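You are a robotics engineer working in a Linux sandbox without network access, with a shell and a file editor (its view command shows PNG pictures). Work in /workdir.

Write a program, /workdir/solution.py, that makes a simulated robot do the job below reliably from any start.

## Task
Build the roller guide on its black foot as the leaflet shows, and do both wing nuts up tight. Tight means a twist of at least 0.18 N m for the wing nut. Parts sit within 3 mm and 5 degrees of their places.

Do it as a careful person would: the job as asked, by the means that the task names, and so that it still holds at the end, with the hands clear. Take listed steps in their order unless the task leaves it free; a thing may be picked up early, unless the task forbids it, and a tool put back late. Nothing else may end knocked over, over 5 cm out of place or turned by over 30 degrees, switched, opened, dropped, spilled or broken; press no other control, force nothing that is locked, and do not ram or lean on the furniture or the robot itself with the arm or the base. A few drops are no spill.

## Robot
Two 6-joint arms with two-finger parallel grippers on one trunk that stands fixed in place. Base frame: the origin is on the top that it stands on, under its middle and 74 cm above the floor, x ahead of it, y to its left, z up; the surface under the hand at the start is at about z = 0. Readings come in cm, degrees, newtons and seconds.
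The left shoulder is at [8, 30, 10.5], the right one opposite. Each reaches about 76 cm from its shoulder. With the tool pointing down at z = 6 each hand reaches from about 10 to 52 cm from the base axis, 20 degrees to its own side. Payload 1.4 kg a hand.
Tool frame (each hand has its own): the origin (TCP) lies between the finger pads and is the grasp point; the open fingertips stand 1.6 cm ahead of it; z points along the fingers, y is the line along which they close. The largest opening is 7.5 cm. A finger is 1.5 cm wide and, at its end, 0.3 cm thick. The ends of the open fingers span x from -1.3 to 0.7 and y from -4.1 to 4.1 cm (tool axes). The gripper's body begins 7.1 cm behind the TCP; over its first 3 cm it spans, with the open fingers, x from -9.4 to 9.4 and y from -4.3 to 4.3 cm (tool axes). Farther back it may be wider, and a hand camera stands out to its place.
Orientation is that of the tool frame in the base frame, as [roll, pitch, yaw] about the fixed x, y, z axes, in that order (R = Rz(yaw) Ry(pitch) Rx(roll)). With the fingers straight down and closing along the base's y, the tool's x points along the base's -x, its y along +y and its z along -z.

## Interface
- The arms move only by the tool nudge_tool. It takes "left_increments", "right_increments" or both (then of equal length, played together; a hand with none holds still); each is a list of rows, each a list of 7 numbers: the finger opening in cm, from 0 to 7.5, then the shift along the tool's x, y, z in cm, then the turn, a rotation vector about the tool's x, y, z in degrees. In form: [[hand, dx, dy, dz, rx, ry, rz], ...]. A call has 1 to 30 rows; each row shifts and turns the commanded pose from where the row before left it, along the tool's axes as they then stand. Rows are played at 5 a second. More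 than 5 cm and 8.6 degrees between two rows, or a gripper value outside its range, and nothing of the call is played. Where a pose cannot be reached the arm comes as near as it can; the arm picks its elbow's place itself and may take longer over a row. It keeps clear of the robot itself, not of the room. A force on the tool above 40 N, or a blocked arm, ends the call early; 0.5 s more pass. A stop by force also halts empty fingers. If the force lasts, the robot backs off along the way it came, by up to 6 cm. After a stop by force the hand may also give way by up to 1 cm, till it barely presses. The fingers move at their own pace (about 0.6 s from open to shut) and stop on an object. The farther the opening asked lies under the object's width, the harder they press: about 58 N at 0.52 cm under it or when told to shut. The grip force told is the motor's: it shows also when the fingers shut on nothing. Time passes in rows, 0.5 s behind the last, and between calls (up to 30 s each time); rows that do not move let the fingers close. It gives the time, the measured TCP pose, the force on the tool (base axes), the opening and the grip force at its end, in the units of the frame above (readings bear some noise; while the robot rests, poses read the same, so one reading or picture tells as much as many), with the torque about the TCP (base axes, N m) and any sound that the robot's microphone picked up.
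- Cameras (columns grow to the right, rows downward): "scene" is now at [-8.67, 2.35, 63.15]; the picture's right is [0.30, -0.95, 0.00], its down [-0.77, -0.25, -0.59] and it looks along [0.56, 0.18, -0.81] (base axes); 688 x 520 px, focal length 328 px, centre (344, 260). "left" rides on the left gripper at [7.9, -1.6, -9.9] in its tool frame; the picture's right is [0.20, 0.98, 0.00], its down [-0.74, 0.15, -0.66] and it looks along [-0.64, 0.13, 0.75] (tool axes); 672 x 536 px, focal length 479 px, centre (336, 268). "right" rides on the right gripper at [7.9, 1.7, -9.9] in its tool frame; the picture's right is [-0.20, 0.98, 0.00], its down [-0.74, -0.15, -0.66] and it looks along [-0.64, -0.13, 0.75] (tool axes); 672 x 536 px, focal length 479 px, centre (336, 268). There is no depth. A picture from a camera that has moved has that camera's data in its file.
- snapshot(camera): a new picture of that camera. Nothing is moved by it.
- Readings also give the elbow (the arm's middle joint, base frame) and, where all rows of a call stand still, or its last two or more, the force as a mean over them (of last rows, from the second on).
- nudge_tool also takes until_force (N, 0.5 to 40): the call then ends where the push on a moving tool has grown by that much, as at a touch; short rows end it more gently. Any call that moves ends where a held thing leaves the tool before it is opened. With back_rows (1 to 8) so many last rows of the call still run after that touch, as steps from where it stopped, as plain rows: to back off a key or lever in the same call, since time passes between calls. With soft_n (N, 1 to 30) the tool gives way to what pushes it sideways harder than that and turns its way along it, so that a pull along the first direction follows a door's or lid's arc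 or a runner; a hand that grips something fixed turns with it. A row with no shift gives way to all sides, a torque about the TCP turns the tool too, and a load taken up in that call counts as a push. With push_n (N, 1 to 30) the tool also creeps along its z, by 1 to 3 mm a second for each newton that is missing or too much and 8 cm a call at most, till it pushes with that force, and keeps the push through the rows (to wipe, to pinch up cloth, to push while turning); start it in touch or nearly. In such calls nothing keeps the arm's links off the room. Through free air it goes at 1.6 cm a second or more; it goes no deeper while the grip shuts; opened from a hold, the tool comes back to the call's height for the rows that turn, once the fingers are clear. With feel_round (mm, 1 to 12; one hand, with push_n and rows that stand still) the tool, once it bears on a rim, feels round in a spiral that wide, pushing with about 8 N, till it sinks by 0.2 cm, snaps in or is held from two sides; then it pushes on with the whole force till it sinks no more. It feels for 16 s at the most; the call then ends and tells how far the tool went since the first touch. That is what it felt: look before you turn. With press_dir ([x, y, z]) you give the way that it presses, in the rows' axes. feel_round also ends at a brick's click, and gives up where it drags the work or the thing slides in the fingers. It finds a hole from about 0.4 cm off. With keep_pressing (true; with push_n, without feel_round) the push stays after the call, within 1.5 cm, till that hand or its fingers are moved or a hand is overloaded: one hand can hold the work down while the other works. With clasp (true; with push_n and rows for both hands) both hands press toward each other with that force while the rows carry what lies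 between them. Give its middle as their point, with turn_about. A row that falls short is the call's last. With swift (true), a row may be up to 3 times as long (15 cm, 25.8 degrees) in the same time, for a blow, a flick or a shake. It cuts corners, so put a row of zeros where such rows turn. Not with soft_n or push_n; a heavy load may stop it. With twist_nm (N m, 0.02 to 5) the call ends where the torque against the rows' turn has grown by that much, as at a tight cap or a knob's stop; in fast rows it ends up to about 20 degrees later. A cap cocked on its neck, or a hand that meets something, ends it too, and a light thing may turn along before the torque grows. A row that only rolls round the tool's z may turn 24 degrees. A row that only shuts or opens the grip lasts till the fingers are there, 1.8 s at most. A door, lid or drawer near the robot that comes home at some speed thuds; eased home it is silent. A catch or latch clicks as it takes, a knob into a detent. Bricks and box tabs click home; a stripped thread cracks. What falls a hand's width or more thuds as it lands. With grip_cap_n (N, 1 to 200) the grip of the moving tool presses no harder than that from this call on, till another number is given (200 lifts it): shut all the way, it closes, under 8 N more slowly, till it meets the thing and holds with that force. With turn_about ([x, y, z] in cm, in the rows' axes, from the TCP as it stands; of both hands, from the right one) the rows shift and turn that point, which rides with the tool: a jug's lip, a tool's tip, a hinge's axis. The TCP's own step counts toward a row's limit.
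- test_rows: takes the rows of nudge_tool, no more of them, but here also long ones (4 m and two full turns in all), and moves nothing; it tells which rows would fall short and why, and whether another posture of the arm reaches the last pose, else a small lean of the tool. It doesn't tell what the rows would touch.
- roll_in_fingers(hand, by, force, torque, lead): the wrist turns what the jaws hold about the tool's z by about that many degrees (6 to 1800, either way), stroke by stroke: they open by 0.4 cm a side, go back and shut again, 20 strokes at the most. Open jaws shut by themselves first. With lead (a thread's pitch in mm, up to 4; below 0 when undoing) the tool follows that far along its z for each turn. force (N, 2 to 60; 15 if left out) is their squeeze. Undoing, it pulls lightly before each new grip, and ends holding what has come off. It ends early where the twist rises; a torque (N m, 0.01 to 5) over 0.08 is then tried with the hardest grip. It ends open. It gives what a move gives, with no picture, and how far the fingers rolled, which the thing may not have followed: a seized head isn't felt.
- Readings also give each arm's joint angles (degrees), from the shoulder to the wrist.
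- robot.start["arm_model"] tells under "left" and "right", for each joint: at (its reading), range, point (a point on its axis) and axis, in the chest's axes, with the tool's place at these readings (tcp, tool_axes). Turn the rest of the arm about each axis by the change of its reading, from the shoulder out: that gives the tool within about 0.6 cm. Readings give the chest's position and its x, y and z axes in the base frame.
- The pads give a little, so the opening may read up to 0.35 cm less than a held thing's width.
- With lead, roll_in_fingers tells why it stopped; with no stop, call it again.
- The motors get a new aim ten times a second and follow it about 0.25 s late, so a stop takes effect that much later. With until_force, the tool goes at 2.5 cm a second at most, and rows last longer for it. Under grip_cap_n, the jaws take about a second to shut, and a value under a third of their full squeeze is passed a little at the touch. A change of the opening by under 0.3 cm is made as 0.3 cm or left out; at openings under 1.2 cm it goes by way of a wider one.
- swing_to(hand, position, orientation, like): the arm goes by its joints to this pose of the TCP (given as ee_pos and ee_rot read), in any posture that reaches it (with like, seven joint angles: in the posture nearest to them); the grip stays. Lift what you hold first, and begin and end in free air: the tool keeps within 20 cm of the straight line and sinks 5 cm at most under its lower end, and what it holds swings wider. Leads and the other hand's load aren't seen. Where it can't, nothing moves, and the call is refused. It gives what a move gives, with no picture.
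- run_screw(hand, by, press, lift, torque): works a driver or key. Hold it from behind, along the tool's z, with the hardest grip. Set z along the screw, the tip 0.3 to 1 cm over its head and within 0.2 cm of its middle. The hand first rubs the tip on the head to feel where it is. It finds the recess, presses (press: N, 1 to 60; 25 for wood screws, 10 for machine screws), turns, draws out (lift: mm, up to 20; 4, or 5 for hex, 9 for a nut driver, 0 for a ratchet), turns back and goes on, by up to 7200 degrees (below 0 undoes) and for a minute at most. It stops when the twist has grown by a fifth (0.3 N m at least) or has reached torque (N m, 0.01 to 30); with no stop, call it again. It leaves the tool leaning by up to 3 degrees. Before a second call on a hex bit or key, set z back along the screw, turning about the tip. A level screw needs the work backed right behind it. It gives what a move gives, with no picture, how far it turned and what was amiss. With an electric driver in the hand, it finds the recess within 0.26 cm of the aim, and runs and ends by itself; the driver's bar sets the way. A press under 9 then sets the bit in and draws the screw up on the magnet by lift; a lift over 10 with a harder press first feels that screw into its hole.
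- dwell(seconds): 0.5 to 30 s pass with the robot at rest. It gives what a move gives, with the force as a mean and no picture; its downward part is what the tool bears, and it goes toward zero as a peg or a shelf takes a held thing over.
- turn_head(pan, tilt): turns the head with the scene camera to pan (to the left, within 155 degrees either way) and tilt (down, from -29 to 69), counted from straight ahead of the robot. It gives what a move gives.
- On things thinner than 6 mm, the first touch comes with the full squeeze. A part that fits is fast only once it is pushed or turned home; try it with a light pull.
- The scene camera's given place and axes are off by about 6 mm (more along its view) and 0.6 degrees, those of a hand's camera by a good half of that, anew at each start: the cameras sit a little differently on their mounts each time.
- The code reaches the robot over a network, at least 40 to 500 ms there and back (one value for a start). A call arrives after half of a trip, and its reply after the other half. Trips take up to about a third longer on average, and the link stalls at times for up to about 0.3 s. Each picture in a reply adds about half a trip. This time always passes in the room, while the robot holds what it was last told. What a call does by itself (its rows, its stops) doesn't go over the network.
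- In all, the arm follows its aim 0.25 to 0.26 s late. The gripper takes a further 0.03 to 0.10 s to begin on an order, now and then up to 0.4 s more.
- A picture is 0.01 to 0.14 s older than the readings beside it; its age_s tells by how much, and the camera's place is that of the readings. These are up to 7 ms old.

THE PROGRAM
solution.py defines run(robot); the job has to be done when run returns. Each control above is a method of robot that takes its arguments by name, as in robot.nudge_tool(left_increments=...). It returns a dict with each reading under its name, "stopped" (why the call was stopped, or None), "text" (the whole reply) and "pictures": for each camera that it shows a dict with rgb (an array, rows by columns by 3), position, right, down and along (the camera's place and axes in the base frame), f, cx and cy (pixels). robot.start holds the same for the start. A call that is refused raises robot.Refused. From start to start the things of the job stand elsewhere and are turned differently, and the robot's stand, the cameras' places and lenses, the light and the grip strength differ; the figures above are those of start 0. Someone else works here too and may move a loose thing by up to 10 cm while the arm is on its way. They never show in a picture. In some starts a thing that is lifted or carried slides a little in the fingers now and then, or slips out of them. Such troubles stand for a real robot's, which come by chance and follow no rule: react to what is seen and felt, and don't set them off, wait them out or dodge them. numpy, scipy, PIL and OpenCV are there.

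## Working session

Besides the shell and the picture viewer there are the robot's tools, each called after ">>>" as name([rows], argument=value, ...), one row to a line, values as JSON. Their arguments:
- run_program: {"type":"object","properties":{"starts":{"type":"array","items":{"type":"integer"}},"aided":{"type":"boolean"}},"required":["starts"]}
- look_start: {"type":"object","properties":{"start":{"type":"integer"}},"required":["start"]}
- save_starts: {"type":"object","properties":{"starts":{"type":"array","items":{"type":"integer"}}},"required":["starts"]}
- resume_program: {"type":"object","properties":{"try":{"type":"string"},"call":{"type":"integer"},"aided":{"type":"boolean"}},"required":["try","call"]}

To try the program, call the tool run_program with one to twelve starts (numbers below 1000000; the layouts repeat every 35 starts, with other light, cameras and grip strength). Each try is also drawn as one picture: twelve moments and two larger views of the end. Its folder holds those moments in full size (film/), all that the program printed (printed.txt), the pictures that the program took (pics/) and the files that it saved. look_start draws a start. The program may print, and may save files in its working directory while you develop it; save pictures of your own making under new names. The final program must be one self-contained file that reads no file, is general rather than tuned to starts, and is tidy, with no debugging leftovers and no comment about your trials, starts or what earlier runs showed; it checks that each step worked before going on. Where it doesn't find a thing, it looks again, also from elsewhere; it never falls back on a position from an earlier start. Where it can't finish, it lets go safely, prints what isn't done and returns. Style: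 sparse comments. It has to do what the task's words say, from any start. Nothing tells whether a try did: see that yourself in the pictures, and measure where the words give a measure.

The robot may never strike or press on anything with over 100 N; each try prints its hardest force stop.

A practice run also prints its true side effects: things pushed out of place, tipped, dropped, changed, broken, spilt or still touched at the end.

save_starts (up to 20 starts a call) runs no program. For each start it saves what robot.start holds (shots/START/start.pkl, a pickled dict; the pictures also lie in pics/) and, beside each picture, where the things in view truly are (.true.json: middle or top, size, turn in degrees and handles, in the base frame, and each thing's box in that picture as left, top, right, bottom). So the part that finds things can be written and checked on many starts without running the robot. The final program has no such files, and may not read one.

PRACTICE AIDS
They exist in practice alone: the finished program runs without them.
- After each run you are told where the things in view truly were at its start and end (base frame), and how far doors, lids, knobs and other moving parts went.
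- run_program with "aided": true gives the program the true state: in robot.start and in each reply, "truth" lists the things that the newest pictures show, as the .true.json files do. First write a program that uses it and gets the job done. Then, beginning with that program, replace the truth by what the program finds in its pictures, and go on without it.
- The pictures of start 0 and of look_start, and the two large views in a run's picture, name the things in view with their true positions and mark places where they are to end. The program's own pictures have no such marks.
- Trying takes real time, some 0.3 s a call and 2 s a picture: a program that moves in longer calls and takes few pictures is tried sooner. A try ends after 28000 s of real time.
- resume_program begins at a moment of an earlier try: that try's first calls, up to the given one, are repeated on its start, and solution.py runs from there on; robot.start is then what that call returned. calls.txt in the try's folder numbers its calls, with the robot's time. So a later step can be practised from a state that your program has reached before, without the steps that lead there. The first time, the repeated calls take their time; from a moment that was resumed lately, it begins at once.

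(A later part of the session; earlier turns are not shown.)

```bash
cd /workdir; cat dev/src/i_plan.py dev/src/j_bench.py
```

```text
# ---------------------------------------------------------------- choosing grasps

# A seat's heights: the top of its pin, the narrow mouth, where the part is let go and where it rests.
Seat = namedtuple("Seat", "kind x top mouth release rest")
SEATS = ([Seat("axle", x, FOOT_TOP, FOOT_TOP, 0.45, 0.4) for x in SOCKETS]
         + [Seat("washer", x, 5.8, 5.8, 4.4, 1.6) for x in SOCKETS]
         + [Seat("bush", x, 5.8, 5.8, 4.0, 1.9) for x in SOCKETS]
         + [Seat("roller", x, 5.8, 4.7, 3.4, 1.9) for x in SOCKETS]
         + [Seat("spacer", x, STUD_TOP, STUD_TOP, 5.0, 1.6) for x in STUDS]
         + [Seat("rail", 0.0, STUD_TOP, STUD_TOP, 4.8, 4.8)]
         + [Seat("nut", x, STUD_TOP, STUD_TOP, 6.1, 6.0) for x in STUDS])
# For each part: how high on it the pads lie, how much higher for a leaning hand, and its width there.
GRIPS = {"axle": (3.7, 1.0, 0.8), "washer": (-0.2, 0, 2.4), "bush": (1.3, 0.9, 1.4), "roller": (1.0, 0.9, 3.2),
         "spacer": (1.6, 1.0, 1.3), "rail": (0.9, 0, 3.0), "nut": (0.55, 0, 1.3)}
OVER_PINS, NUT_OPENING = 7.6, 5.0
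PRESS, TWIST = 20.0, 0.55
SPINS = np.arange(0, 360, 15) * DEG
TILTS = np.r_[-65:45:5, 45:66:2.5] * DEG
STROKE_TILTS = np.array([0, 6, -6, 12, -12]) * DEG
Transfer = namedtuple("Transfer", "cost arm flip grasp width opening goal relay")
Stroke = namedtuple("Stroke", "ease tilt low high")


def upright(pose):
    return lean(pose) < 45 * DEG


def flips(kind, pose):
    """The frames in which a part looks alike; a lying tube can be stood on either end."""
    if kind not in ROUND or upright(pose):
        return [np.eye(4)]
    return [np.eye(4), frame(SHAPES[kind].corners[:, 2].max() * Z) @ hinge(0, np.pi)]


def at_rest(kind, pose):
    """The pose in which a part settles that is let go just over the table."""
    rest, axis = (np.eye(4), 0) if upright(pose) else (postures(kind)[-1][0], 2)
    settled = hinge(2, np.arctan2(*pose[1::-1, axis]) - np.arctan2(*rest[1::-1, axis])) @ rest
    middle = SHAPES[kind].middle[None]
    return frame((apply(pose, middle) - apply(settled, middle))[0] * (1, 1, 0)) @ settled


def flat_washer(kind, pose):
    """Whether a part is so thin and lies so that the finger tips must touch what it lies on."""
    return kind == "washer" and pose[2, 3] < FOOT_TOP + 0.05


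def grasps(kind, pose, tilt, along):
    """Tool poses in a part's frame that pinch it with level jaws and tilted fingers; and the width."""
    height, higher, width = GRIPS[kind]
    spins = SPINS if kind in ROUND else np.array([0, np.pi])
    if not upright(pose):
        spins = np.arctan2(-pose[2:3, 1], -pose[2:3, 0]) + np.pi * (tilt > 0)
        tilt += np.pi / 2 - np.pi * (tilt > 0)
        if kind == "nut":
            height, width = 1.3, 3.2
    height += higher * np.clip(abs(tilt) / (15 * DEG) - 2.3, 0, 1.1)
    tools = pose @ frame((along, 0, height)) @ pointing(spins, tilt) @ frame(-PAD)
    floor = apply(pose, SHAPES[kind].corners)[:, 2].min() + 0.13
    if kind == "washer":
        floor = floor - 0.15 if flat_washer(kind, pose) else 0
    lift = (floor - apply(tools, finger_corners(width))[..., 2].min(1)).clip(0)
    return inverse(pose) @ raised(tools, lift)[lift < 0.7], width


def above(tools, height):
    """Tool poses higher up, and drawn back the more, the more they lean."""
    return frame(height * (Z - 0.25 * tools[..., :3, 2] * (1, 1, 0))) @ tools


def awkwardness(arm, q):
    """A cost for postures that twist the wrist or lie near the end of a joint's range."""
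    room = arm.room(q)
    costs = (q[..., 4] / (60 * DEG)) ** 2 + (q[..., 5] / (120 * DEG)) ** 2 + (2 - room / (6 * DEG)).clip(0) ** 2
    return np.where(room > 2.5 * DEG, costs, np.inf)


def cheapest(arm, stages, opening, obstacles, doubt=0.0, bound=np.inf):
    """Of several ways, each a row of tool poses from low to high, the index and cost of the best.

    Doubt shuffles them.
    """
    best = None
    if stages.size:
        q = arm.reach(stages)
        costs = awkwardness(arm, q).max(1) + doubt * np.random.default_rng(int(100 * doubt)).random(len(q))
        for k in np.argsort(costs):
            if costs[k] >= bound:
                break
            space = clearance(arm, q[k], opening, obstacles).min()
            cost = costs[k] + 1.5 * max(2.2 - space, 0) ** 2 + 10 * max(SNUG - space, 0)
            if space > -0.3 and cost < bound and (self_gap(arm, q[k]).min() > 1.5 or arm.permits(q[k, -1], q[k, 0])):
                best, bound = k, cost
    return best, bound


def seat_poses(foot, seat):
    """The poses in which a part may be let go at its seat."""
    return foot @ standing(seat.x, 0, seat.release) @ hinge(2, SPINS[::12] if seat.kind == "rail" else SPINS)


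def putting(goals, grasp):
    """For each goal, the tool's poses at it, part way up and clear of the pins."""
    heights = np.outer(np.maximum(OVER_PINS - goals[:, 2, 3], 2.5), (0, 0.4, 1))
    return raised((goals @ grasp)[:, None], heights)


def turning(arm, foot, x, height, yaws, tilt):
    """The postures that hold a nut at a height on a stud, with the hand at some yaws."""
    place = apply(foot, np.array([(x, 0, height + GRIPS["nut"][0])]))[0]
    return arm.reach(frame(place) @ pointing(yaws, tilt) @ frame(-PAD))


def plan_stroke(arm, foot, x, obstacles, tilts, least):
    """The tilt with which a hand can give the nut on a stud half a turn, and its least and greatest yaw."""
    stud = apply(foot, x * X[None])[0] - arm.base
    bearing = np.arctan2(stud[1], stud[0])
    yaws, best = bearing + np.arange(-130, 131, 5) * DEG, None
    for tilt in tilts if norm(stud[:2]) < 48 else ():
        q, higher = (turning(arm, foot, x, height, yaws, tilt) for height in (6.2, 7.4))
        ease = np.minimum(arm.room(q), arm.room(higher)) / (8 * DEG)
        free = ease > 0
        space = np.minimum(clearance(arm, q[free], NUT_OPENING, obstacles),
                           self_gap(arm, q + arm.pushing(q, PAD, PRESS))[free])
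        ease[free] = np.minimum(ease[free], 0.4 + 2 * (space - SNUG))
        windows = np.lib.stride_tricks.sliding_window_view(ease, 38).min(1).clip(max=0.8)
        k = np.argmax(windows - 0.02 * np.abs(yaws[:len(windows)] + np.pi / 2 - bearing))
        if windows[k] > (best.ease + 0.1 if best else least):
            spare = np.argmin(np.r_[ease[k:], 0] > min(least, 0.3)) - 1
            best = Stroke(windows[k], tilt, yaws[k], yaws[k + spare])
        if best and best.ease > 0.7:
            break
    return best


def best_transfer(arms, kind, pose, goals, obstacles, doubt=0.0, bound=np.inf):
    """The best way to take a part from a pose to one of its goals, or None.

    Each arm comes with the cost of putting it to work and the tilts that it may use.
    """
    def slant(tilt):
        return abs(tilt) if upright(pose) == upright(goals[0]) else max(abs(tilt), np.pi / 2 - abs(tilt))

    best = None
    options = [(switch + (slant(tilt) / (40 * DEG)) ** 2 + abs(along) / 2 + 2 * (play < 1), arm, tilt, along, play)
               for arm, switch, tilts in arms for tilt in tilts if slant(tilt) < 66 * DEG for play in (1.6, 0.8)
               for along in ((0, 2, -2) if kind == "rail" else (0,))]
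    options.sort(key=lambda option: option[0])
    for (cost, arm, tilt, along, play), flip in itertools.product(options, flips(kind, pose)):
        if cost >= bound:
            break
        holds, width = grasps(kind, pose @ flip, tilt, along)
        tools = pose @ flip @ holds
        k, taking = cheapest(arm, np.stack([tools, above(tools, 2), above(tools, 5)], 1), width + play,
                             obstacles[arm], doubt, bound - cost)
        if k is not None:
            j, giving = cheapest(arm, putting(goals, holds[k]), width + 1.4, obstacles[arm], 0, bound - cost - taking)
            if j is not None:
                bound = cost + taking + giving
                best = Transfer(bound, arm, flip, holds[k], width, width + play, goals[j], False)
    return best


# ---------------------------------------------------------------- the bench

HEAD_SWEEPS = ([(45, 55), (0, 55), (-45, 55)], [(25, 48), (-20, 48), (70, 62), (-75, 66)])
GOOD = {"nut": 0.5, "leaflet": 0.5}
NUDGE, SHOVE = slack(0.25, 0.01, 0.1, 2), slack(1.2, 0.01, 0.1, 8)


def good(body, fit):
    return fit.score > GOOD.get(body.kind, 0.6)


def vague(kind, pose, error):
    """The uncertainty of a thing that is known by its silhouette."""
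    return slack(error, yaw=30 if kind == "nut" else 12 if not upright(pose) else 0 if kind in ROUND else 5)


def merged(sightings):
    """One sighting for each group that shows the same thing, with the merits added up."""
    groups = []
    for sighting in sorted(sightings, key=lambda s: -s.merit):
        reach = 5.0 if sighting.kind in DECKS else 2.4
        group = next((g for g in groups if TINTS[g[0].kind] == TINTS[sighting.kind]
                      and norm(centre(g[0]) - centre(sighting)) < reach), None)
        group.append(sighting) if group else groups.append([sighting])
    for group in groups:
        parties = ([s for s in group if s.kind == leader.kind and upright(s.pose) == upright(leader.pose)]
                   for leader in group)
        party = max(parties, key=lambda members: sum(s.merit ** 3 for s in members))
        shift = np.mean([centre(s) for s in party], 0) - centre(party[0])
        yield Sighting(sum(s.merit for s in party), party[0].kind, frame(shift * (1, 1, 0)) @ party[0].pose)


def centre(sighting):
    return apply(sighting.pose, SHAPES[sighting.kind].middle[None])[0]


class Bench:
    """The things on the table as far as they are known, and the ways of looking at them."""

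    def __init__(self, robot):
        self.robot, self.belief = robot, Belief()
        self.arms = [Arm(robot, name, self.belief) for name in ("left", "right")]
        self.bodies, self.built, self.calibrated = [], [], []
        self.foot = self.leaflet = None
        self.surveys = 0
        for arm in self.arms:
            jaws = self.add("jaws", np.eye(4), slack(0.02, 0.02, 0.1, 0.1), arm)
            view = View(robot.start, arm)
            fit = view.measure(jaws, [])
            if fit.score > 0.3:
                self.belief.update(view.relative(jaws), fit)
            self.forget(jaws)

    def add(self, kind, pose, sigmas, holder=None, trust=0.0):
        self.bodies.append(Body(self.belief, kind, pose, sigmas, holder, trust))
        return self.bodies[-1]

    def forget(self, body):
        for child in [other for other in self.bodies if other.holder is body]:
            self.forget(child)
        if body in self.bodies:
            self.bodies.remove(body)
            self.belief.spare.append(body.part)

    def loose(self):
        """The holders and the parts that are neither built in nor held."""
        kept = [self.foot, self.leaflet] + self.built + [arm.load for arm in self.arms]
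        return [body for body in self.bodies if body not in kept]

    def obstacles(self, mover, *ignored):
        """Points on the things and on the other arm; with no mover, on all of the robot's stand."""
        points = [apply(body.pose(), BACKDROP if body is self.leaflet else body.shape.skin)
                  for body in self.bodies if body not in ignored and body.holder not in self.arms]
        points += [COLUMN + arm.base * (1, 1, 0) for arm in self.arms if arm is not mover]
        return np.vstack(points + [TRUNK] * (mover is None))

    # ------------------------------------------------------------ moving

    def travel(self, arm, goal, grip=None):
        """Go to a posture, over the things on the table."""
        opening, obstacles = max(arm.opening, grip or 0), self.obstacles(arm)
        path, margin = route(arm, arm.q, goal, opening, obstacles)
        if margin < -0.3:
            ends = [np.r_[q[0], HIGH[1:]] for q in (arm.q, goal)]
            legs = [route(arm, a, b, opening, obstacles) for a, b in zip([arm.q] + ends, ends + [goal])]
            if min(leg[1] for leg in legs) > margin:
                path, margin = np.vstack([leg[0] for leg in legs]), min(leg[1] for leg in legs)
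        if margin < -0.3:
            say('route margin', margin)
        self.move(arm, path, 3.5, grip=grip)

    def move(self, arm, path, pace, grip=None):
        if not arm.follow(path, pace, grip):
            raise Setback(f"the {arm.name} arm was stopped: {arm.stopped}")

    def rise(self, arm, height, pace=1.5):
        """Lift the hand, swerving where it cannot go straight up."""
        start = arm.pose()
        for back in (0, 0.25, -0.25, 0.6, -0.6, 1.2):
            way = height * (Z - back * unit((start[:3, 3] - arm.base) * (1, 1, 0)))
            path = arm.line(raised(start, min(height, 2.0)), frame(way) @ start)
            if (arm.room(path).min() > min(arm.room(arm.q), 2 * DEG) - DEG and path[:, 2].min() > 30 * DEG
                    and self_gap(arm, path).min() > min(self_gap(arm, arm.q) - 0.2, 0.3)):
                break
        else:
            path = arm.lowered(arm.q, np.zeros((1, 3)), start[2, 3] + height)
        self.move(arm, path, pace)

    def park(self, arm):
        parked = PARKED * (np.sign(arm.base[1]), 1, 1, 1, 1, 1)
        if norm(arm.q - parked) > 10 * DEG:
            high = np.r_[arm.q[0], HIGH[1:]]
            rise = route(arm, arm.q, high, arm.opening, self.obstacles(arm))[0] if self.bodies else high
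            self.move(arm, np.vstack([rise, np.r_[parked[0], HIGH[1:]], parked]), 4.0)

    # ------------------------------------------------------------ the scene camera

    def survey(self):
        """Find everything anew, with the arms out of the way."""
        for arm in self.arms:
            self.park(arm)
        pictures = []
        for pan, tilt in HEAD_SWEEPS[self.surveys % 2]:
            self.robot.turn_head(pan=pan, tilt=tilt)
            pictures.append(Picture(self.robot.snapshot(camera="scene")["pictures"]["scene"]))
        self.surveys += 1
        if not self.leaflet:
            self.leaflet = self.add("leaflet", locate_leaflet(pictures), slack(1.2, 0.05, 0.5, 2), trust=1)
        for body in self.loose():
            self.forget(body)
        tops = [self.table_in(picture) for picture in pictures]
        bigs = [[s for s in top.big_things() if self.on_bench(centre(s))] for top in tops]
        decks = {s.kind: s for s in sorted(merged(sum(bigs, [])), key=lambda s: s.merit)}.values()
        for deck in decks:
            self.enter(deck._replace(merit=deck.merit / len(tops)), 1.1)
        if not self.foot:
            raise Lost("the foot was not seen")
        parts = []
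        for top, own in zip(tops, bigs):
            own = dict(next((s for s in own if s.kind == deck.kind and norm(centre(s) - centre(deck)) < 4), deck)[1:]
                       for deck in decks)
            foot = nearest_twin(own.get("foot", self.foot.pose()), self.foot.pose())
            top.hide([cloud for body in self.built for cloud in clouds(body.kind, foot @ body.local())], 0.9)
            parts += [s for s in top.parts(own.items()) if self.on_bench(centre(s))]
        for part in sorted(merged(parts), key=lambda s: -s.merit):
            self.enter(part._replace(merit=part.merit / len(tops)), 1.1)
        say('survey', *['%s(%.0f,%.0f)%.1f' % (b.kind[:3], *b.middle()[:2], b.trust) for b in self.bodies])

    def table_in(self, picture):
        top = TopView(picture, picture.pose, (-25, -70), (88, 85))
        for arm in self.arms:
            top.hide(arm_clouds(arm, arm.q, arm.opening), 1.2)
        top.hide([solid.corners for solid in POLE], 1.5)
        top.hide([apply(self.leaflet.pose(), np.array(leaflet(18)))], 1.0)
        return top

    def on_bench(self, place):
        behind = apply(inverse(self.leaflet.pose()), place[None])[0, 0]
        return -68 < behind < 16 and min(norm(place - arm.base) for arm in self.arms) < 75

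    def enter(self, sighting, error):
        """Take a sighting into the list of things."""
        trust, kind, pose = sighting
        if kind == "foot":
            if not self.foot:
                far_end_first = pose if pose[:2, 0] @ (self.arms[0].base - pose[:3, 3])[:2] > 0 else pose @ hinge(2, np.pi)
                self.foot = self.add(kind, far_end_first, slack(error, yaw=4), trust=trust)
            elif not self.foot.trust or norm(centre(sighting) - self.foot.middle()) < 15:
                pose = nearest_twin(pose, self.foot.pose())
                if norm(gap(pose, self.foot.pose()) * (1, 1, 0, 0, 0, 12)) > 3.5:
                    self.foot.reset(pose, slack(1.6, yaw=6))
            return
        for holder in self.bodies:
            nested, nests = NESTS.get(holder.kind, (None, ()))
            for nest in nests if nested == kind and upright(pose) else ():
                if norm(pose[:3, 3] - apply(holder.pose(), np.array([nest]))[0]) < 2.2 and abs(pose[2, 3] - nest[2]) < 0.1:
                    for twin in [b for b in self.bodies if b.holder is holder and norm(b.local()[:3, 3] - nest) < 1]:
                        self.forget(twin)
                    self.add(kind, frame(nest), slack(0.1, 0.02, 1.0 if kind == "axle" else 0.2), holder, trust)
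                    return
        if trust < 0.35 and any(body.trust > trust and norm(apply(body.pose(), body.shape.skin) - centre(sighting)).min()
                                < 1.6 for body in self.loose() if body.kind not in DECKS or pose[2, 3] < 0.75):
            return
        body = self.add(kind, pose, vague(kind, pose, error), trust=trust)
        if kind in NESTS and sum(part.kind == NESTS[kind][0] for part in self.built) < len(NESTS[kind][1]):
            for nest in NESTS[kind][1]:
                self.enter(Sighting(GUESSED, NESTS[kind][0], body.pose() @ frame(nest)), error)

    # ------------------------------------------------------------ the hand cameras

    def look(self, arm):
        return View(self.robot.snapshot(camera=arm.name), arm)

    def track(self, view, body, *drifts, wary=False):
        """Learn from a body in a picture; if it fits badly, allow that it has drifted. Gives the fit."""
        fit, drifted = view.measure(body, self.bodies), None
        for drift in drifts:
            if fit.score < 0.78 or (wary and drift is drifts[0]):
                other = view.measure(body, self.bodies, drift)
                if other.score > max(fit.score + 0.07, 0.45) and other.length > 0.6 * fit.length:
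                    fit, drifted = other, drift
        before = body.local()
        if fit.score > 0.45 and (body.trust >= SURE or good(body, fit)):
            if drifted is not None:
                body.loosen(drifted)
            self.belief.update(view.relative(body), fit)
            body.trust = SURE
        note(body, fit, before, drifted)
        return fit

    def look_round(self, view, part, radius=13.0):
        """Make sure of the things that stand near a part; the large ones come first."""
        place = part.middle()
        near = [body for body in self.loose() + [self.foot, self.leaflet] if body is not part and (
            body is part.holder or norm(apply(body.pose(), body.shape.skin) - place).min() < radius)]
        doubtful = []
        for body in sorted(near, key=lambda body: (body is not part.holder, -body.shape.radius)):
            if body.kind in DECKS or body.trust < SURE:
                fit = self.track(view, body, *[NUDGE] * (body.kind in DECKS))
                if body.trust < SURE and fit.share > 0.7 and body.kind in GRIPS and not body.holder:
                    doubtful.append(body)
        return doubtful

    def sightings(self, view, place):
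        """The loose parts that a hand camera sees around a place."""
        top = TopView(view, view.camera(), place[:2] - 17, place[:2] + 17, view.gripper())
        decks = [(body.kind, body.pose()) for body in self.bodies if body.kind in DECKS]
        top.hide([apply(self.leaflet.pose(), np.array(leaflet(18)))], 1.0)
        top.hide([solid.corners + arm.base * (1, 1, 0) for arm in self.arms for solid in ARM_BASE] + [POLE[0].corners], 1.0)
        top.hide([cloud for body in self.built for cloud in clouds(body.kind, body.pose())], 0.3)
        return [s for s in top.parts(decks, close=True) if self.on_bench(centre(s))]

    def spot(self, view, place):
        """Enter the parts around a place, in exchange for those that were only vaguely known."""
        for sighting in self.sightings(view, place):
            twins = [body for body in self.loose() if TINTS[body.kind] == TINTS[sighting.kind]
                     and norm(body.middle() - centre(sighting)) < 2.8]
            if all(twin.trust < SURE for twin in twins):
                for twin in twins:
                    self.forget(twin)
                say('spotted', sighting.kind, centre(sighting), sighting.merit)
                self.enter(sighting._replace(merit=1 + sighting.merit), 0.7)

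    def reconsider(self, view, part):
        """A part may stand otherwise than was thought, or on another level; keep what fits the picture best."""
        def rating(fit):
            return fit.score * min(1, fit.length / 120)

        best, place, eye = rating(view.measure(part, self.bodies, SHOVE)), part.middle(), view.camera()[:3, 3]
        if best > 0.88:
            return
        levels = {0} | {DECKS[body.kind] for body in self.bodies if body.kind in DECKS
                        and norm(apply(body.pose(), body.shape.skin) - place).min() < 4}
        poses = [part.pose()] + [standing(*place[:2])] * (not upright(part.pose()) and part.kind != "axle")
        poses += [s.pose for s in self.sightings(view, place) if s.kind == part.kind and norm(centre(s) - place) < 3.5]
        others = [body for body in self.bodies if body is not part]
        for pose, level in itertools.product(poses, levels):
            middle = apply(pose, part.shape.middle[None])[0]
            rise = level - apply(pose, part.shape.corners)[:, 2].min()
            pose = frame((eye - middle) * rise / (eye - middle)[2]) @ pose
            rival = self.add(part.kind, pose, vague(part.kind, pose, 0.6))
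            fit = view.measure(rival, others)
            self.forget(rival)
            say('   rival', level, upright(pose), '%.2f against %.2f' % (rating(fit), best))
            if rating(fit) > max(best + 0.04, 0.6):
                best = rating(fit)
                part.reset(pose, vague(part.kind, pose, 0.6))

    def viewpoints(self, arm, place, count):
        """Postures, unlike one another, from which the hand camera sees a place."""
        bearing = np.arctan2(*(place - arm.base)[1::-1])
        yaw, pitch, distance = np.array(list(itertools.product(
            (0, 45, -45, 80, -80), (10, 0, 25, 40, 55, -15, -30), (24, 20, 29, 36)))).T
        sight = unit(arm.nominal_mount[:3, 2] + 0.3 * Z + 0.1 * X)
        q = arm.reach(frame(place) @ pointing(bearing + yaw * DEG, pitch * DEG)
                      @ frame(-arm.nominal_mount[:3, 3] - np.outer(distance, sight)))
        free = (arm.room(q) > 4 * DEG) & (apply(arm.true(q), hand_corners(arm, OPEN))[..., 2].min(1) > 8.5)
        space = np.zeros(len(q))
        space[free] = clearance(arm, q[free], OPEN, self.obstacles(arm))
        costs = np.abs(pitch) / 90 + (distance - 24).clip(0) / 12 + (pitch < 0) * 0.5 + 2 * (3.2 - space).clip(0)
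        q, costs, chosen = q[space > 1.6], costs[space > 1.6], []
        for _ in range(min(count, len(q))):
            apart = np.min([norm(q - other) for other in chosen], 0) if chosen else -awkwardness(arm, q)
            chosen.append(q[np.argmax(apart - costs - 99 * (apart == 0) * bool(chosen))])
        for _ in range(len(chosen)):
            yield chosen.pop(int(np.argmin(norm(np.array(chosen) - arm.q)) if _ else 0))

    def make_way(self, arm):
        for other in self.arms:
            if other is not arm:
                self.park(other)

    def ready(self, arm, part):
        """Clear the way for an arm; at its first use, learn its errors by looking at a thing from all round."""
        self.make_way(arm)
        if arm not in self.calibrated:
            mark = self.foot if norm(self.foot.middle() - arm.base) < 56 else part
            seen = 0
            for q in self.viewpoints(arm, mark.middle() * (1, 1, 0.5), 7):
                self.travel(arm, q, OPEN)
                view = self.look(arm)
                seen += good(mark, self.track(view, mark, SHOVE))
            if seen < 3:
                raise Lost(f"the {mark.kind} is not where it was seen")
            self.calibrated.append(arm)
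```

```bash
cd /workdir; sed -n 1,330p dev/src/k_job.py
```

```text
# ---------------------------------------------------------------- moving parts about

PINCHED = np.array([0.06, 0.03, 0.06, 0.6 * DEG, 1.3 * DEG, 0.6 * DEG])
SLID = np.array([0.1, 0.01, 0.1, 0.3 * DEG, 6 * DEG, 0.3 * DEG])
DEPTH_DOUBT = {"spacer": 0.04, "roller": 0.08}
EASY = 7.0


class Handler(Bench):
    """Takes parts up and sets them down."""

    def __init__(self, robot):
        super().__init__(robot)
        self.stale, self.doubt = True, 0.0

    def recover(self):
        """Get the hands up out of whatever they were doing."""
        for arm in self.arms:
            if not arm.load and arm.grip == 0:
                arm.relax()
                arm.set_grip(min(arm.opening + 1.4, OPEN))
            lowest = arm.pose()[2, 3] - (5.5 if arm.load else 1.6)
            if lowest < OVER_PINS - 1:
                self.rise(arm, min(OVER_PINS - lowest, 6.0))

    def holds(self, arm):
        return arm.opening > max(arm.load.width - 0.42, 0.3)

    def stock(self, kind):
        return [body for body in self.loose() if body.kind == kind and body.failures < 3]

    def candidate(self, kind):
        """The part to go for: a sure and near one, or failing that a thing of its colour."""
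        if not self.stock(kind) and self.doubt > 1.5:
            grid = np.mgrid[-8:75:17, -55:65:17, 0:1].reshape(3, -1).T
            grid = sorted(filter(self.on_bench, grid), key=lambda place: (place[1] < -15, norm(place - self.foot.middle())))
            self.search(kind, [(self.foot.middle() * (1, 1, 0), 4)] + [(place, 1) for place in grid])
        parts = self.stock(kind) or [body for body in self.loose() if TINTS[body.kind] == TINTS[kind]
                                     and body.trust < 0.6 and not body.holder and body.failures < 3]
        if not parts:
            raise Lost(f"no {kind} was seen")
        return min(parts, key=lambda body: norm(body.middle() - self.arms[0].base) / 100
                   - min(body.trust, 0.3) * 4 + body.failures)

    def search(self, kind, places):
        """Look at places, each from so many sides, till one more part of a kind is found. False if none is."""
        wanted = len(self.stock(kind)) + 1
        for place, sides in places:
            arm = min(self.arms, key=lambda arm: norm(place - arm.base) - 20 * (arm in self.calibrated))
            self.make_way(arm)
            for q in self.viewpoints(arm, place, sides):
                self.travel(arm, q, OPEN)
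                view = self.look(arm)
                self.track(view, self.foot, NUDGE)
                self.spot(view, place)
                for part in self.stock(kind):
                    if 1 <= part.trust < SURE and not good(part, self.track(view, part)):
                        self.forget(part)
                if len(self.stock(kind)) >= wanted:
                    return True
        return False

    def choices(self):
        """The arms, each with the cost of putting it to work."""
        return [(arm, 0.7 * (arm not in self.calibrated) + 0.8 * arm.parked()) for arm in self.arms]

    def stroke(self, arm, foot, x, tilts=STROKE_TILTS, least=0.4):
        return plan_stroke(arm, foot, x, self.obstacles(arm, self.foot, *self.built), tilts, least)

    def plan(self, part, seat):
        """How to take a part to its seat, or else to a free place from which that is more easily done."""
        obstacles, best = {arm: self.obstacles(arm, part) for arm in self.arms}, None
        for rest, arms, goals in self.stations(part, seat, obstacles):
            transfer = best_transfer(arms, part.kind, part.pose(), goals, obstacles, self.doubt,
                                     best.cost - rest if best else np.inf)
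            if transfer:
                best = transfer._replace(cost=transfer.cost + rest, relay=rest > 0)
            if best and best.cost < EASY + self.doubt + rest:
                break
        return best

    def stations(self, part, seat, obstacles):
        """Where a part may go: to its seat, to stand elsewhere, or to lie so that it can be stood up.

        Gives the cost of what is then left to do, the arms for the move, and the goals.
        """
        def handy(pose, arms, goals, bound):
            return len(goals) and best_transfer(arms, part.kind, pose, goals, obstacles, bound=bound)

        def stands(spot):
            yaws, twins = ([0], SPINS) if part.kind in ROUND else (SPINS[:12:2], SPINS[::12])
            return np.reshape([pose @ hinge(2, twins) for pose in spot @ hinge(2, yaws)
                               if part.kind != "axle" and handy(pose, fitters, seats, 5.5)], (-1, 4, 4))

        foot, lying = self.foot.pose(), not upright(part.pose())
        seats = seat_poses(foot, seat)
        takers = fitters = [(arm, cost, TILTS) for arm, cost in self.choices()]
        if seat.kind == "nut":
            strokes = {arm: self.stroke(arm, foot, seat.x, least=0.3) for arm in self.arms}
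            fitters = [(arm, cost, [strokes[arm].tilt]) for arm, cost in self.choices() if strokes[arm]]
        yield 0, fitters, seats
        spots = []
        for spot in self.free_places(part, [fitter[0] for fitter in fitters]):
            spots.append((spot, stands(spot)))
            if len(spots[-1][1]):
                yield 2.5, takers, spots[-1][1]
        for spot, goals in spots[:4] * lying:
            arms, goals = (fitters, seats) if part.kind == "axle" else (takers, goals)
            poses = [pose for pose in spot @ hinge(2, SPINS[::2]) @ postures(part.kind)[-1][0]
                     if handy(pose, arms, goals, EASY - 0.5)]
            if poses:
                yield 8.0, takers, np.array(poses)

    def free_places(self, part, fitters):
        """Some free places on the table, handy both from a part and for the arms that would fit it."""
        known = [body.middle() for body in self.bodies] + [arm.base for arm in self.arms]
        hull = ConvexHull(np.array(known)[:, :2]).equations
        places = np.mgrid[8:56:2.5, -40:50:2.5, 0:1].reshape(3, -1).T
        room = KDTree(self.obstacles(None, part) * (1, 1, 0)).query(places)[0] - part.shape.radius
        free = (room > 2.0) & ((places[:, :2] @ hull[:, :2].T + hull[:, 2]).max(1) < -2)
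        taker = min(self.arms, key=lambda arm: norm(part.middle() - arm.base))
        for arm in fitters:
            reach = [norm((places - one.base)[:, :2]) for one in (arm, taker)]
            costs = (np.abs(reach[0] - 31) - 6).clip(0) + 0.7 * (reach[1] - 38).clip(0) + 1.5 * (6 - room).clip(0)
            costs = np.where(free, costs + 0.1 * norm(places - part.middle()), np.inf)
            for _ in range(4):
                k = costs.argmin()
                if costs[k] < np.inf:
                    yield standing(*places[k], np.arctan2(*(places[k] - arm.base)[1::-1]))
                    costs[norm(places - places[k]) < 6] = np.inf

    def fetch(self, seat):
        """Take up a part for a seat, or move one nearer."""
        part = self.candidate(seat.kind)
        part.failures += 1
        transfer = self.plan(part, seat) if part.kind == seat.kind else None
        say('plan', part.kind, part.middle(), *show(transfer))
        for _ in range(4):
            arm = transfer.arm if transfer else min(self.arms, key=lambda arm: norm(part.middle() - arm.base))
            self.ready(arm, part)
            if transfer:
                self.hover(part, transfer)
            else:
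                for q in self.viewpoints(arm, part.middle(), 1):
                    self.travel(arm, q, OPEN)
            part = self.inspect(arm, part, seat.kind)
            transfer = self.plan(part, seat)
            say('replan', *show(transfer))
            if not transfer:
                raise Setback(f"no way to take the {part.kind}")
            step = gap(above(part.pose() @ transfer.flip @ transfer.grasp, 5), arm.pose())
            if transfer.arm is arm and norm(step[:3]) < 2.5 and norm(step[3:]) < 20 * DEG:
                break
        else:
            raise Setback(f"the {part.kind} could not be approached")
        part.reframe(transfer.flip)
        self.clasp(part, transfer)
        self.lift(part, transfer)
        if transfer.relay:
            self.set_down(arm, transfer.goal)

    def hover(self, part, transfer):
        goal = transfer.arm.reach(above(part.pose() @ transfer.flip @ transfer.grasp, 5))
        self.travel(transfer.arm, goal, transfer.opening)

    def inspect(self, arm, part, kind):
        """Make sure of a part under the hand, or find one of the wanted kind nearby."""
        view, place = self.look(arm), part.middle()
        doubtful = self.look_round(view, part)
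        if not part.holder:
            self.reconsider(view, part)
        found = good(part, self.track(view, part, NUDGE if part.holder else SHOVE))
        if not found and part.holder and not good(part.holder, view.measure(part.holder, self.bodies)):
            raise Lost(f"the {part.holder.kind} is not where it was seen")
        for body in doubtful + [part] * (not found):
            self.forget(body)
        if doubtful or not found:
            self.spot(view, place)
        if found and part.kind == kind:
            return part
        for other in sorted(self.loose(), key=lambda body: norm(body.middle() - place)):
            if other.kind == kind and 1 <= other.trust < SURE:
                if not other.holder:
                    self.reconsider(view, other)
                if good(other, self.track(view, other)):
                    return other
        raise Setback(f"no {kind} where one was expected")

    def clasp(self, part, transfer):
        """Go down round a part and shut the fingers on it."""
        def tool():
            return part.pose() @ transfer.grasp

        def go_down(goal, height):
            if norm(goal[:3, 3] - arm.base) < 45:
                return self.move(arm, arm.line(above(goal, height), goal), 1.0)
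            q, level = arm.reach(goal), apply(goal, PAD[None])[0, 2]
            self.move(arm, arm.lowered(arm.q, PAD[None], level + 4), 1.5)
            arm.edge_to(arm.lowered(q, PAD[None], level + 3))
            self.move(arm, arm.lowered(arm.q, PAD[None], level), 0.6)

        arm, offset, height = transfer.arm, np.zeros(3), 2.5
        if arm.grip != transfer.opening:
            arm.set_grip(transfer.opening)
        for _ in range(3):
            go_down(frame(offset) @ tool(), height)
            if self.track(self.look(arm), part, NUDGE, SHOVE).score < 0.35:
                raise Setback(f"the {part.kind} is not between the fingers")
            miss = (arm.pose() - tool())[:3, 3]
            say('at grasp', gap(arm.pose(), tool())[:3] * 10)
            if norm(miss / (0.35, 0.35, 0.22)) < 1:
                break
            offset, height = -0.5 * unit(miss) * min(norm(miss), 0.4), 1.0 + norm(miss)
        if flat_washer(part.kind, part.pose()):
            self.move(arm, arm.lowered(arm.q, np.zeros((1, 3)), tool()[2, 3] - 0.4), 0.3)
        arm.set_grip(0)
        say('shut', arm.opening, arm.force)
        if not -0.45 < arm.opening - transfer.width < (0.9 if part.kind == "rail" else 0.25):
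            raise Lost(f"the fingers did not close on the {part.kind}")

    def lift(self, part, transfer):
        """Lift a part, which the pads have centred and set square; how far off the camera it is stays in doubt."""
        arm, pads = transfer.arm, frame(PAD)
        miss = gap(part.pose() @ transfer.grasp @ pads, arm.pose() @ pads) * (1, 0, 1, 0, 1, 0)
        held = pads @ small(miss) @ inverse(transfer.grasp @ pads)
        sight = unit(apply(held, part.shape.middle[None])[0] - arm.nominal_mount[:3, 3]) * (1, 0, 1)
        part.reset(held, np.vstack([np.diag(PINCHED), np.r_[sight * DEPTH_DOUBT.get(part.kind, 0.18), 0, 0, 0]]), arm)
        arm.load, part.width = part, min(transfer.width, arm.opening + 0.15)
        self.rise(arm, 4)
        self.check_load(arm, self.look(arm))
        say('in hand', gap(part.local(), inverse(transfer.grasp)) * [10, 10, 10, 57.3, 57.3, 57.3])

    def check_load(self, arm, view):
        """Follow a held part, which may have slid down between the pads."""
        if not self.holds(arm):
            raise Setback(f"the {arm.load.kind} slipped out")
        slide = np.vstack([np.diag(SLID), np.r_[arm.pose()[2, :3] * (0.4, 0, 0.4), 0, 0, 0]])
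        self.track(view, arm.load, slide, np.vstack([2.5 * slide, np.diag(slack(0.4, 0.4, 8, 8) * (1, 0.1, 1, 1, 1, 1))]), wary=True)

    def let_go(self, arm, pose, sigmas, holder=None):
        part, arm.load = arm.load, None
        arm.set_grip(arm.opening + 1.5)
        part.reset(pose, sigmas, holder)
        return part

    def set_down(self, arm, goal):
        part = arm.load
        self.travel(arm, arm.reach(raised(goal, 4) @ inverse(part.local())))
        view = self.look(arm)
        self.check_load(arm, view)
        self.look_round(view, part)
        self.move(arm, arm.line(*(raised(goal, z) @ inverse(part.local()) for z in (1.0, -0.2))), 0.6)
        say('set down', part.pose()[:3, 3], arm.force)
        self.let_go(arm, at_rest(part.kind, part.pose()), slack(0.3, yaw=0 if part.kind in ROUND and upright(goal) else 6))
        part.failures = -1
        self.rise(arm, 4)

    def put_aside(self, arm):
        """Set a held part down wherever there is room."""
        part, obstacles = arm.load, self.obstacles(arm)
        for spot, (rest, _) in itertools.product(self.free_places(part, [arm]), postures(part.kind)):
            rolls = SPINS if part.kind in ROUND and not upright(rest) else np.zeros(1)
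            goals = (spot @ hinge(2, SPINS)[:, None] @ rest @ hinge(2, rolls)).reshape(-1, 4, 4)
            depth = -apply(goals @ inverse(part.local()), finger_corners(part.width))[..., 2].min(1)
            goals = raised(goals, depth.clip(0))[depth < 0.9]
            k, _ = cheapest(arm, raised((goals @ inverse(part.local()))[:, None], np.array([0, 4])),
                            part.width + 1.4, obstacles)
            if k is not None:
                return self.set_down(arm, goals[k])
        raise Setback(f"no room to set the {part.kind} down")


# ---------------------------------------------------------------- the job

PATIENCE = 6
OFFSETS = 0.17 * np.array([(0, 0), (1, 0), (-1, 0), (2, 0), (0.3, 0.9), (0.3, -0.9), (-2, 0), (0, 0), (1.5, 0.8), (1.5, -0.8)])


class Job(Handler):
    def vacant(self):
        return [seat for seat in SEATS if seat not in [part.seat for part in self.built]]

    def nuts(self):
        return [part for part in self.built if part.kind == "nut"]

    def build(self):
        """Work till all is done; after a setback, begin the step anew and a little differently."""
        setbacks = 0
        for _ in range(120):
            try:
                if setbacks:
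                    self.recover()
                for arm in self.arms:
                    if arm.load and not self.holds(arm):
                        self.retrieve(arm)
                if self.stale:
                    self.survey()
                    self.stale = False
                if not self.step():
                    return
                setbacks = 0
                keep(self)
            except (Setback, self.robot.Refused) as setback:
                say('SETBACK', setback)
                setbacks += 1
                self.stale |= isinstance(setback, Lost)
                if setbacks > PATIENCE:
                    raise
            self.doubt = 0.6 * setbacks
        raise Setback("too many setbacks")

    def step(self):
        """Do the next thing. False when nothing is left."""
        seat = next(iter(self.vacant()), None)
        holder = next((arm for arm in self.arms if arm.load), None)
        nut = min(self.nuts(), key=lambda nut: (nut.tight, nut.tested), default=None)
        if holder:
            self.insert(holder, seat)
        elif nut and not (nut.tight and (seat or nut.tested)):
            self.screw(nut)
        elif seat:
            if seat.kind == "nut":
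                self.make_room()
            self.fetch(seat)
            for arm in self.arms:
                if arm.load:
                    self.insert(arm, seat)
        else:
            return False
        return True
```

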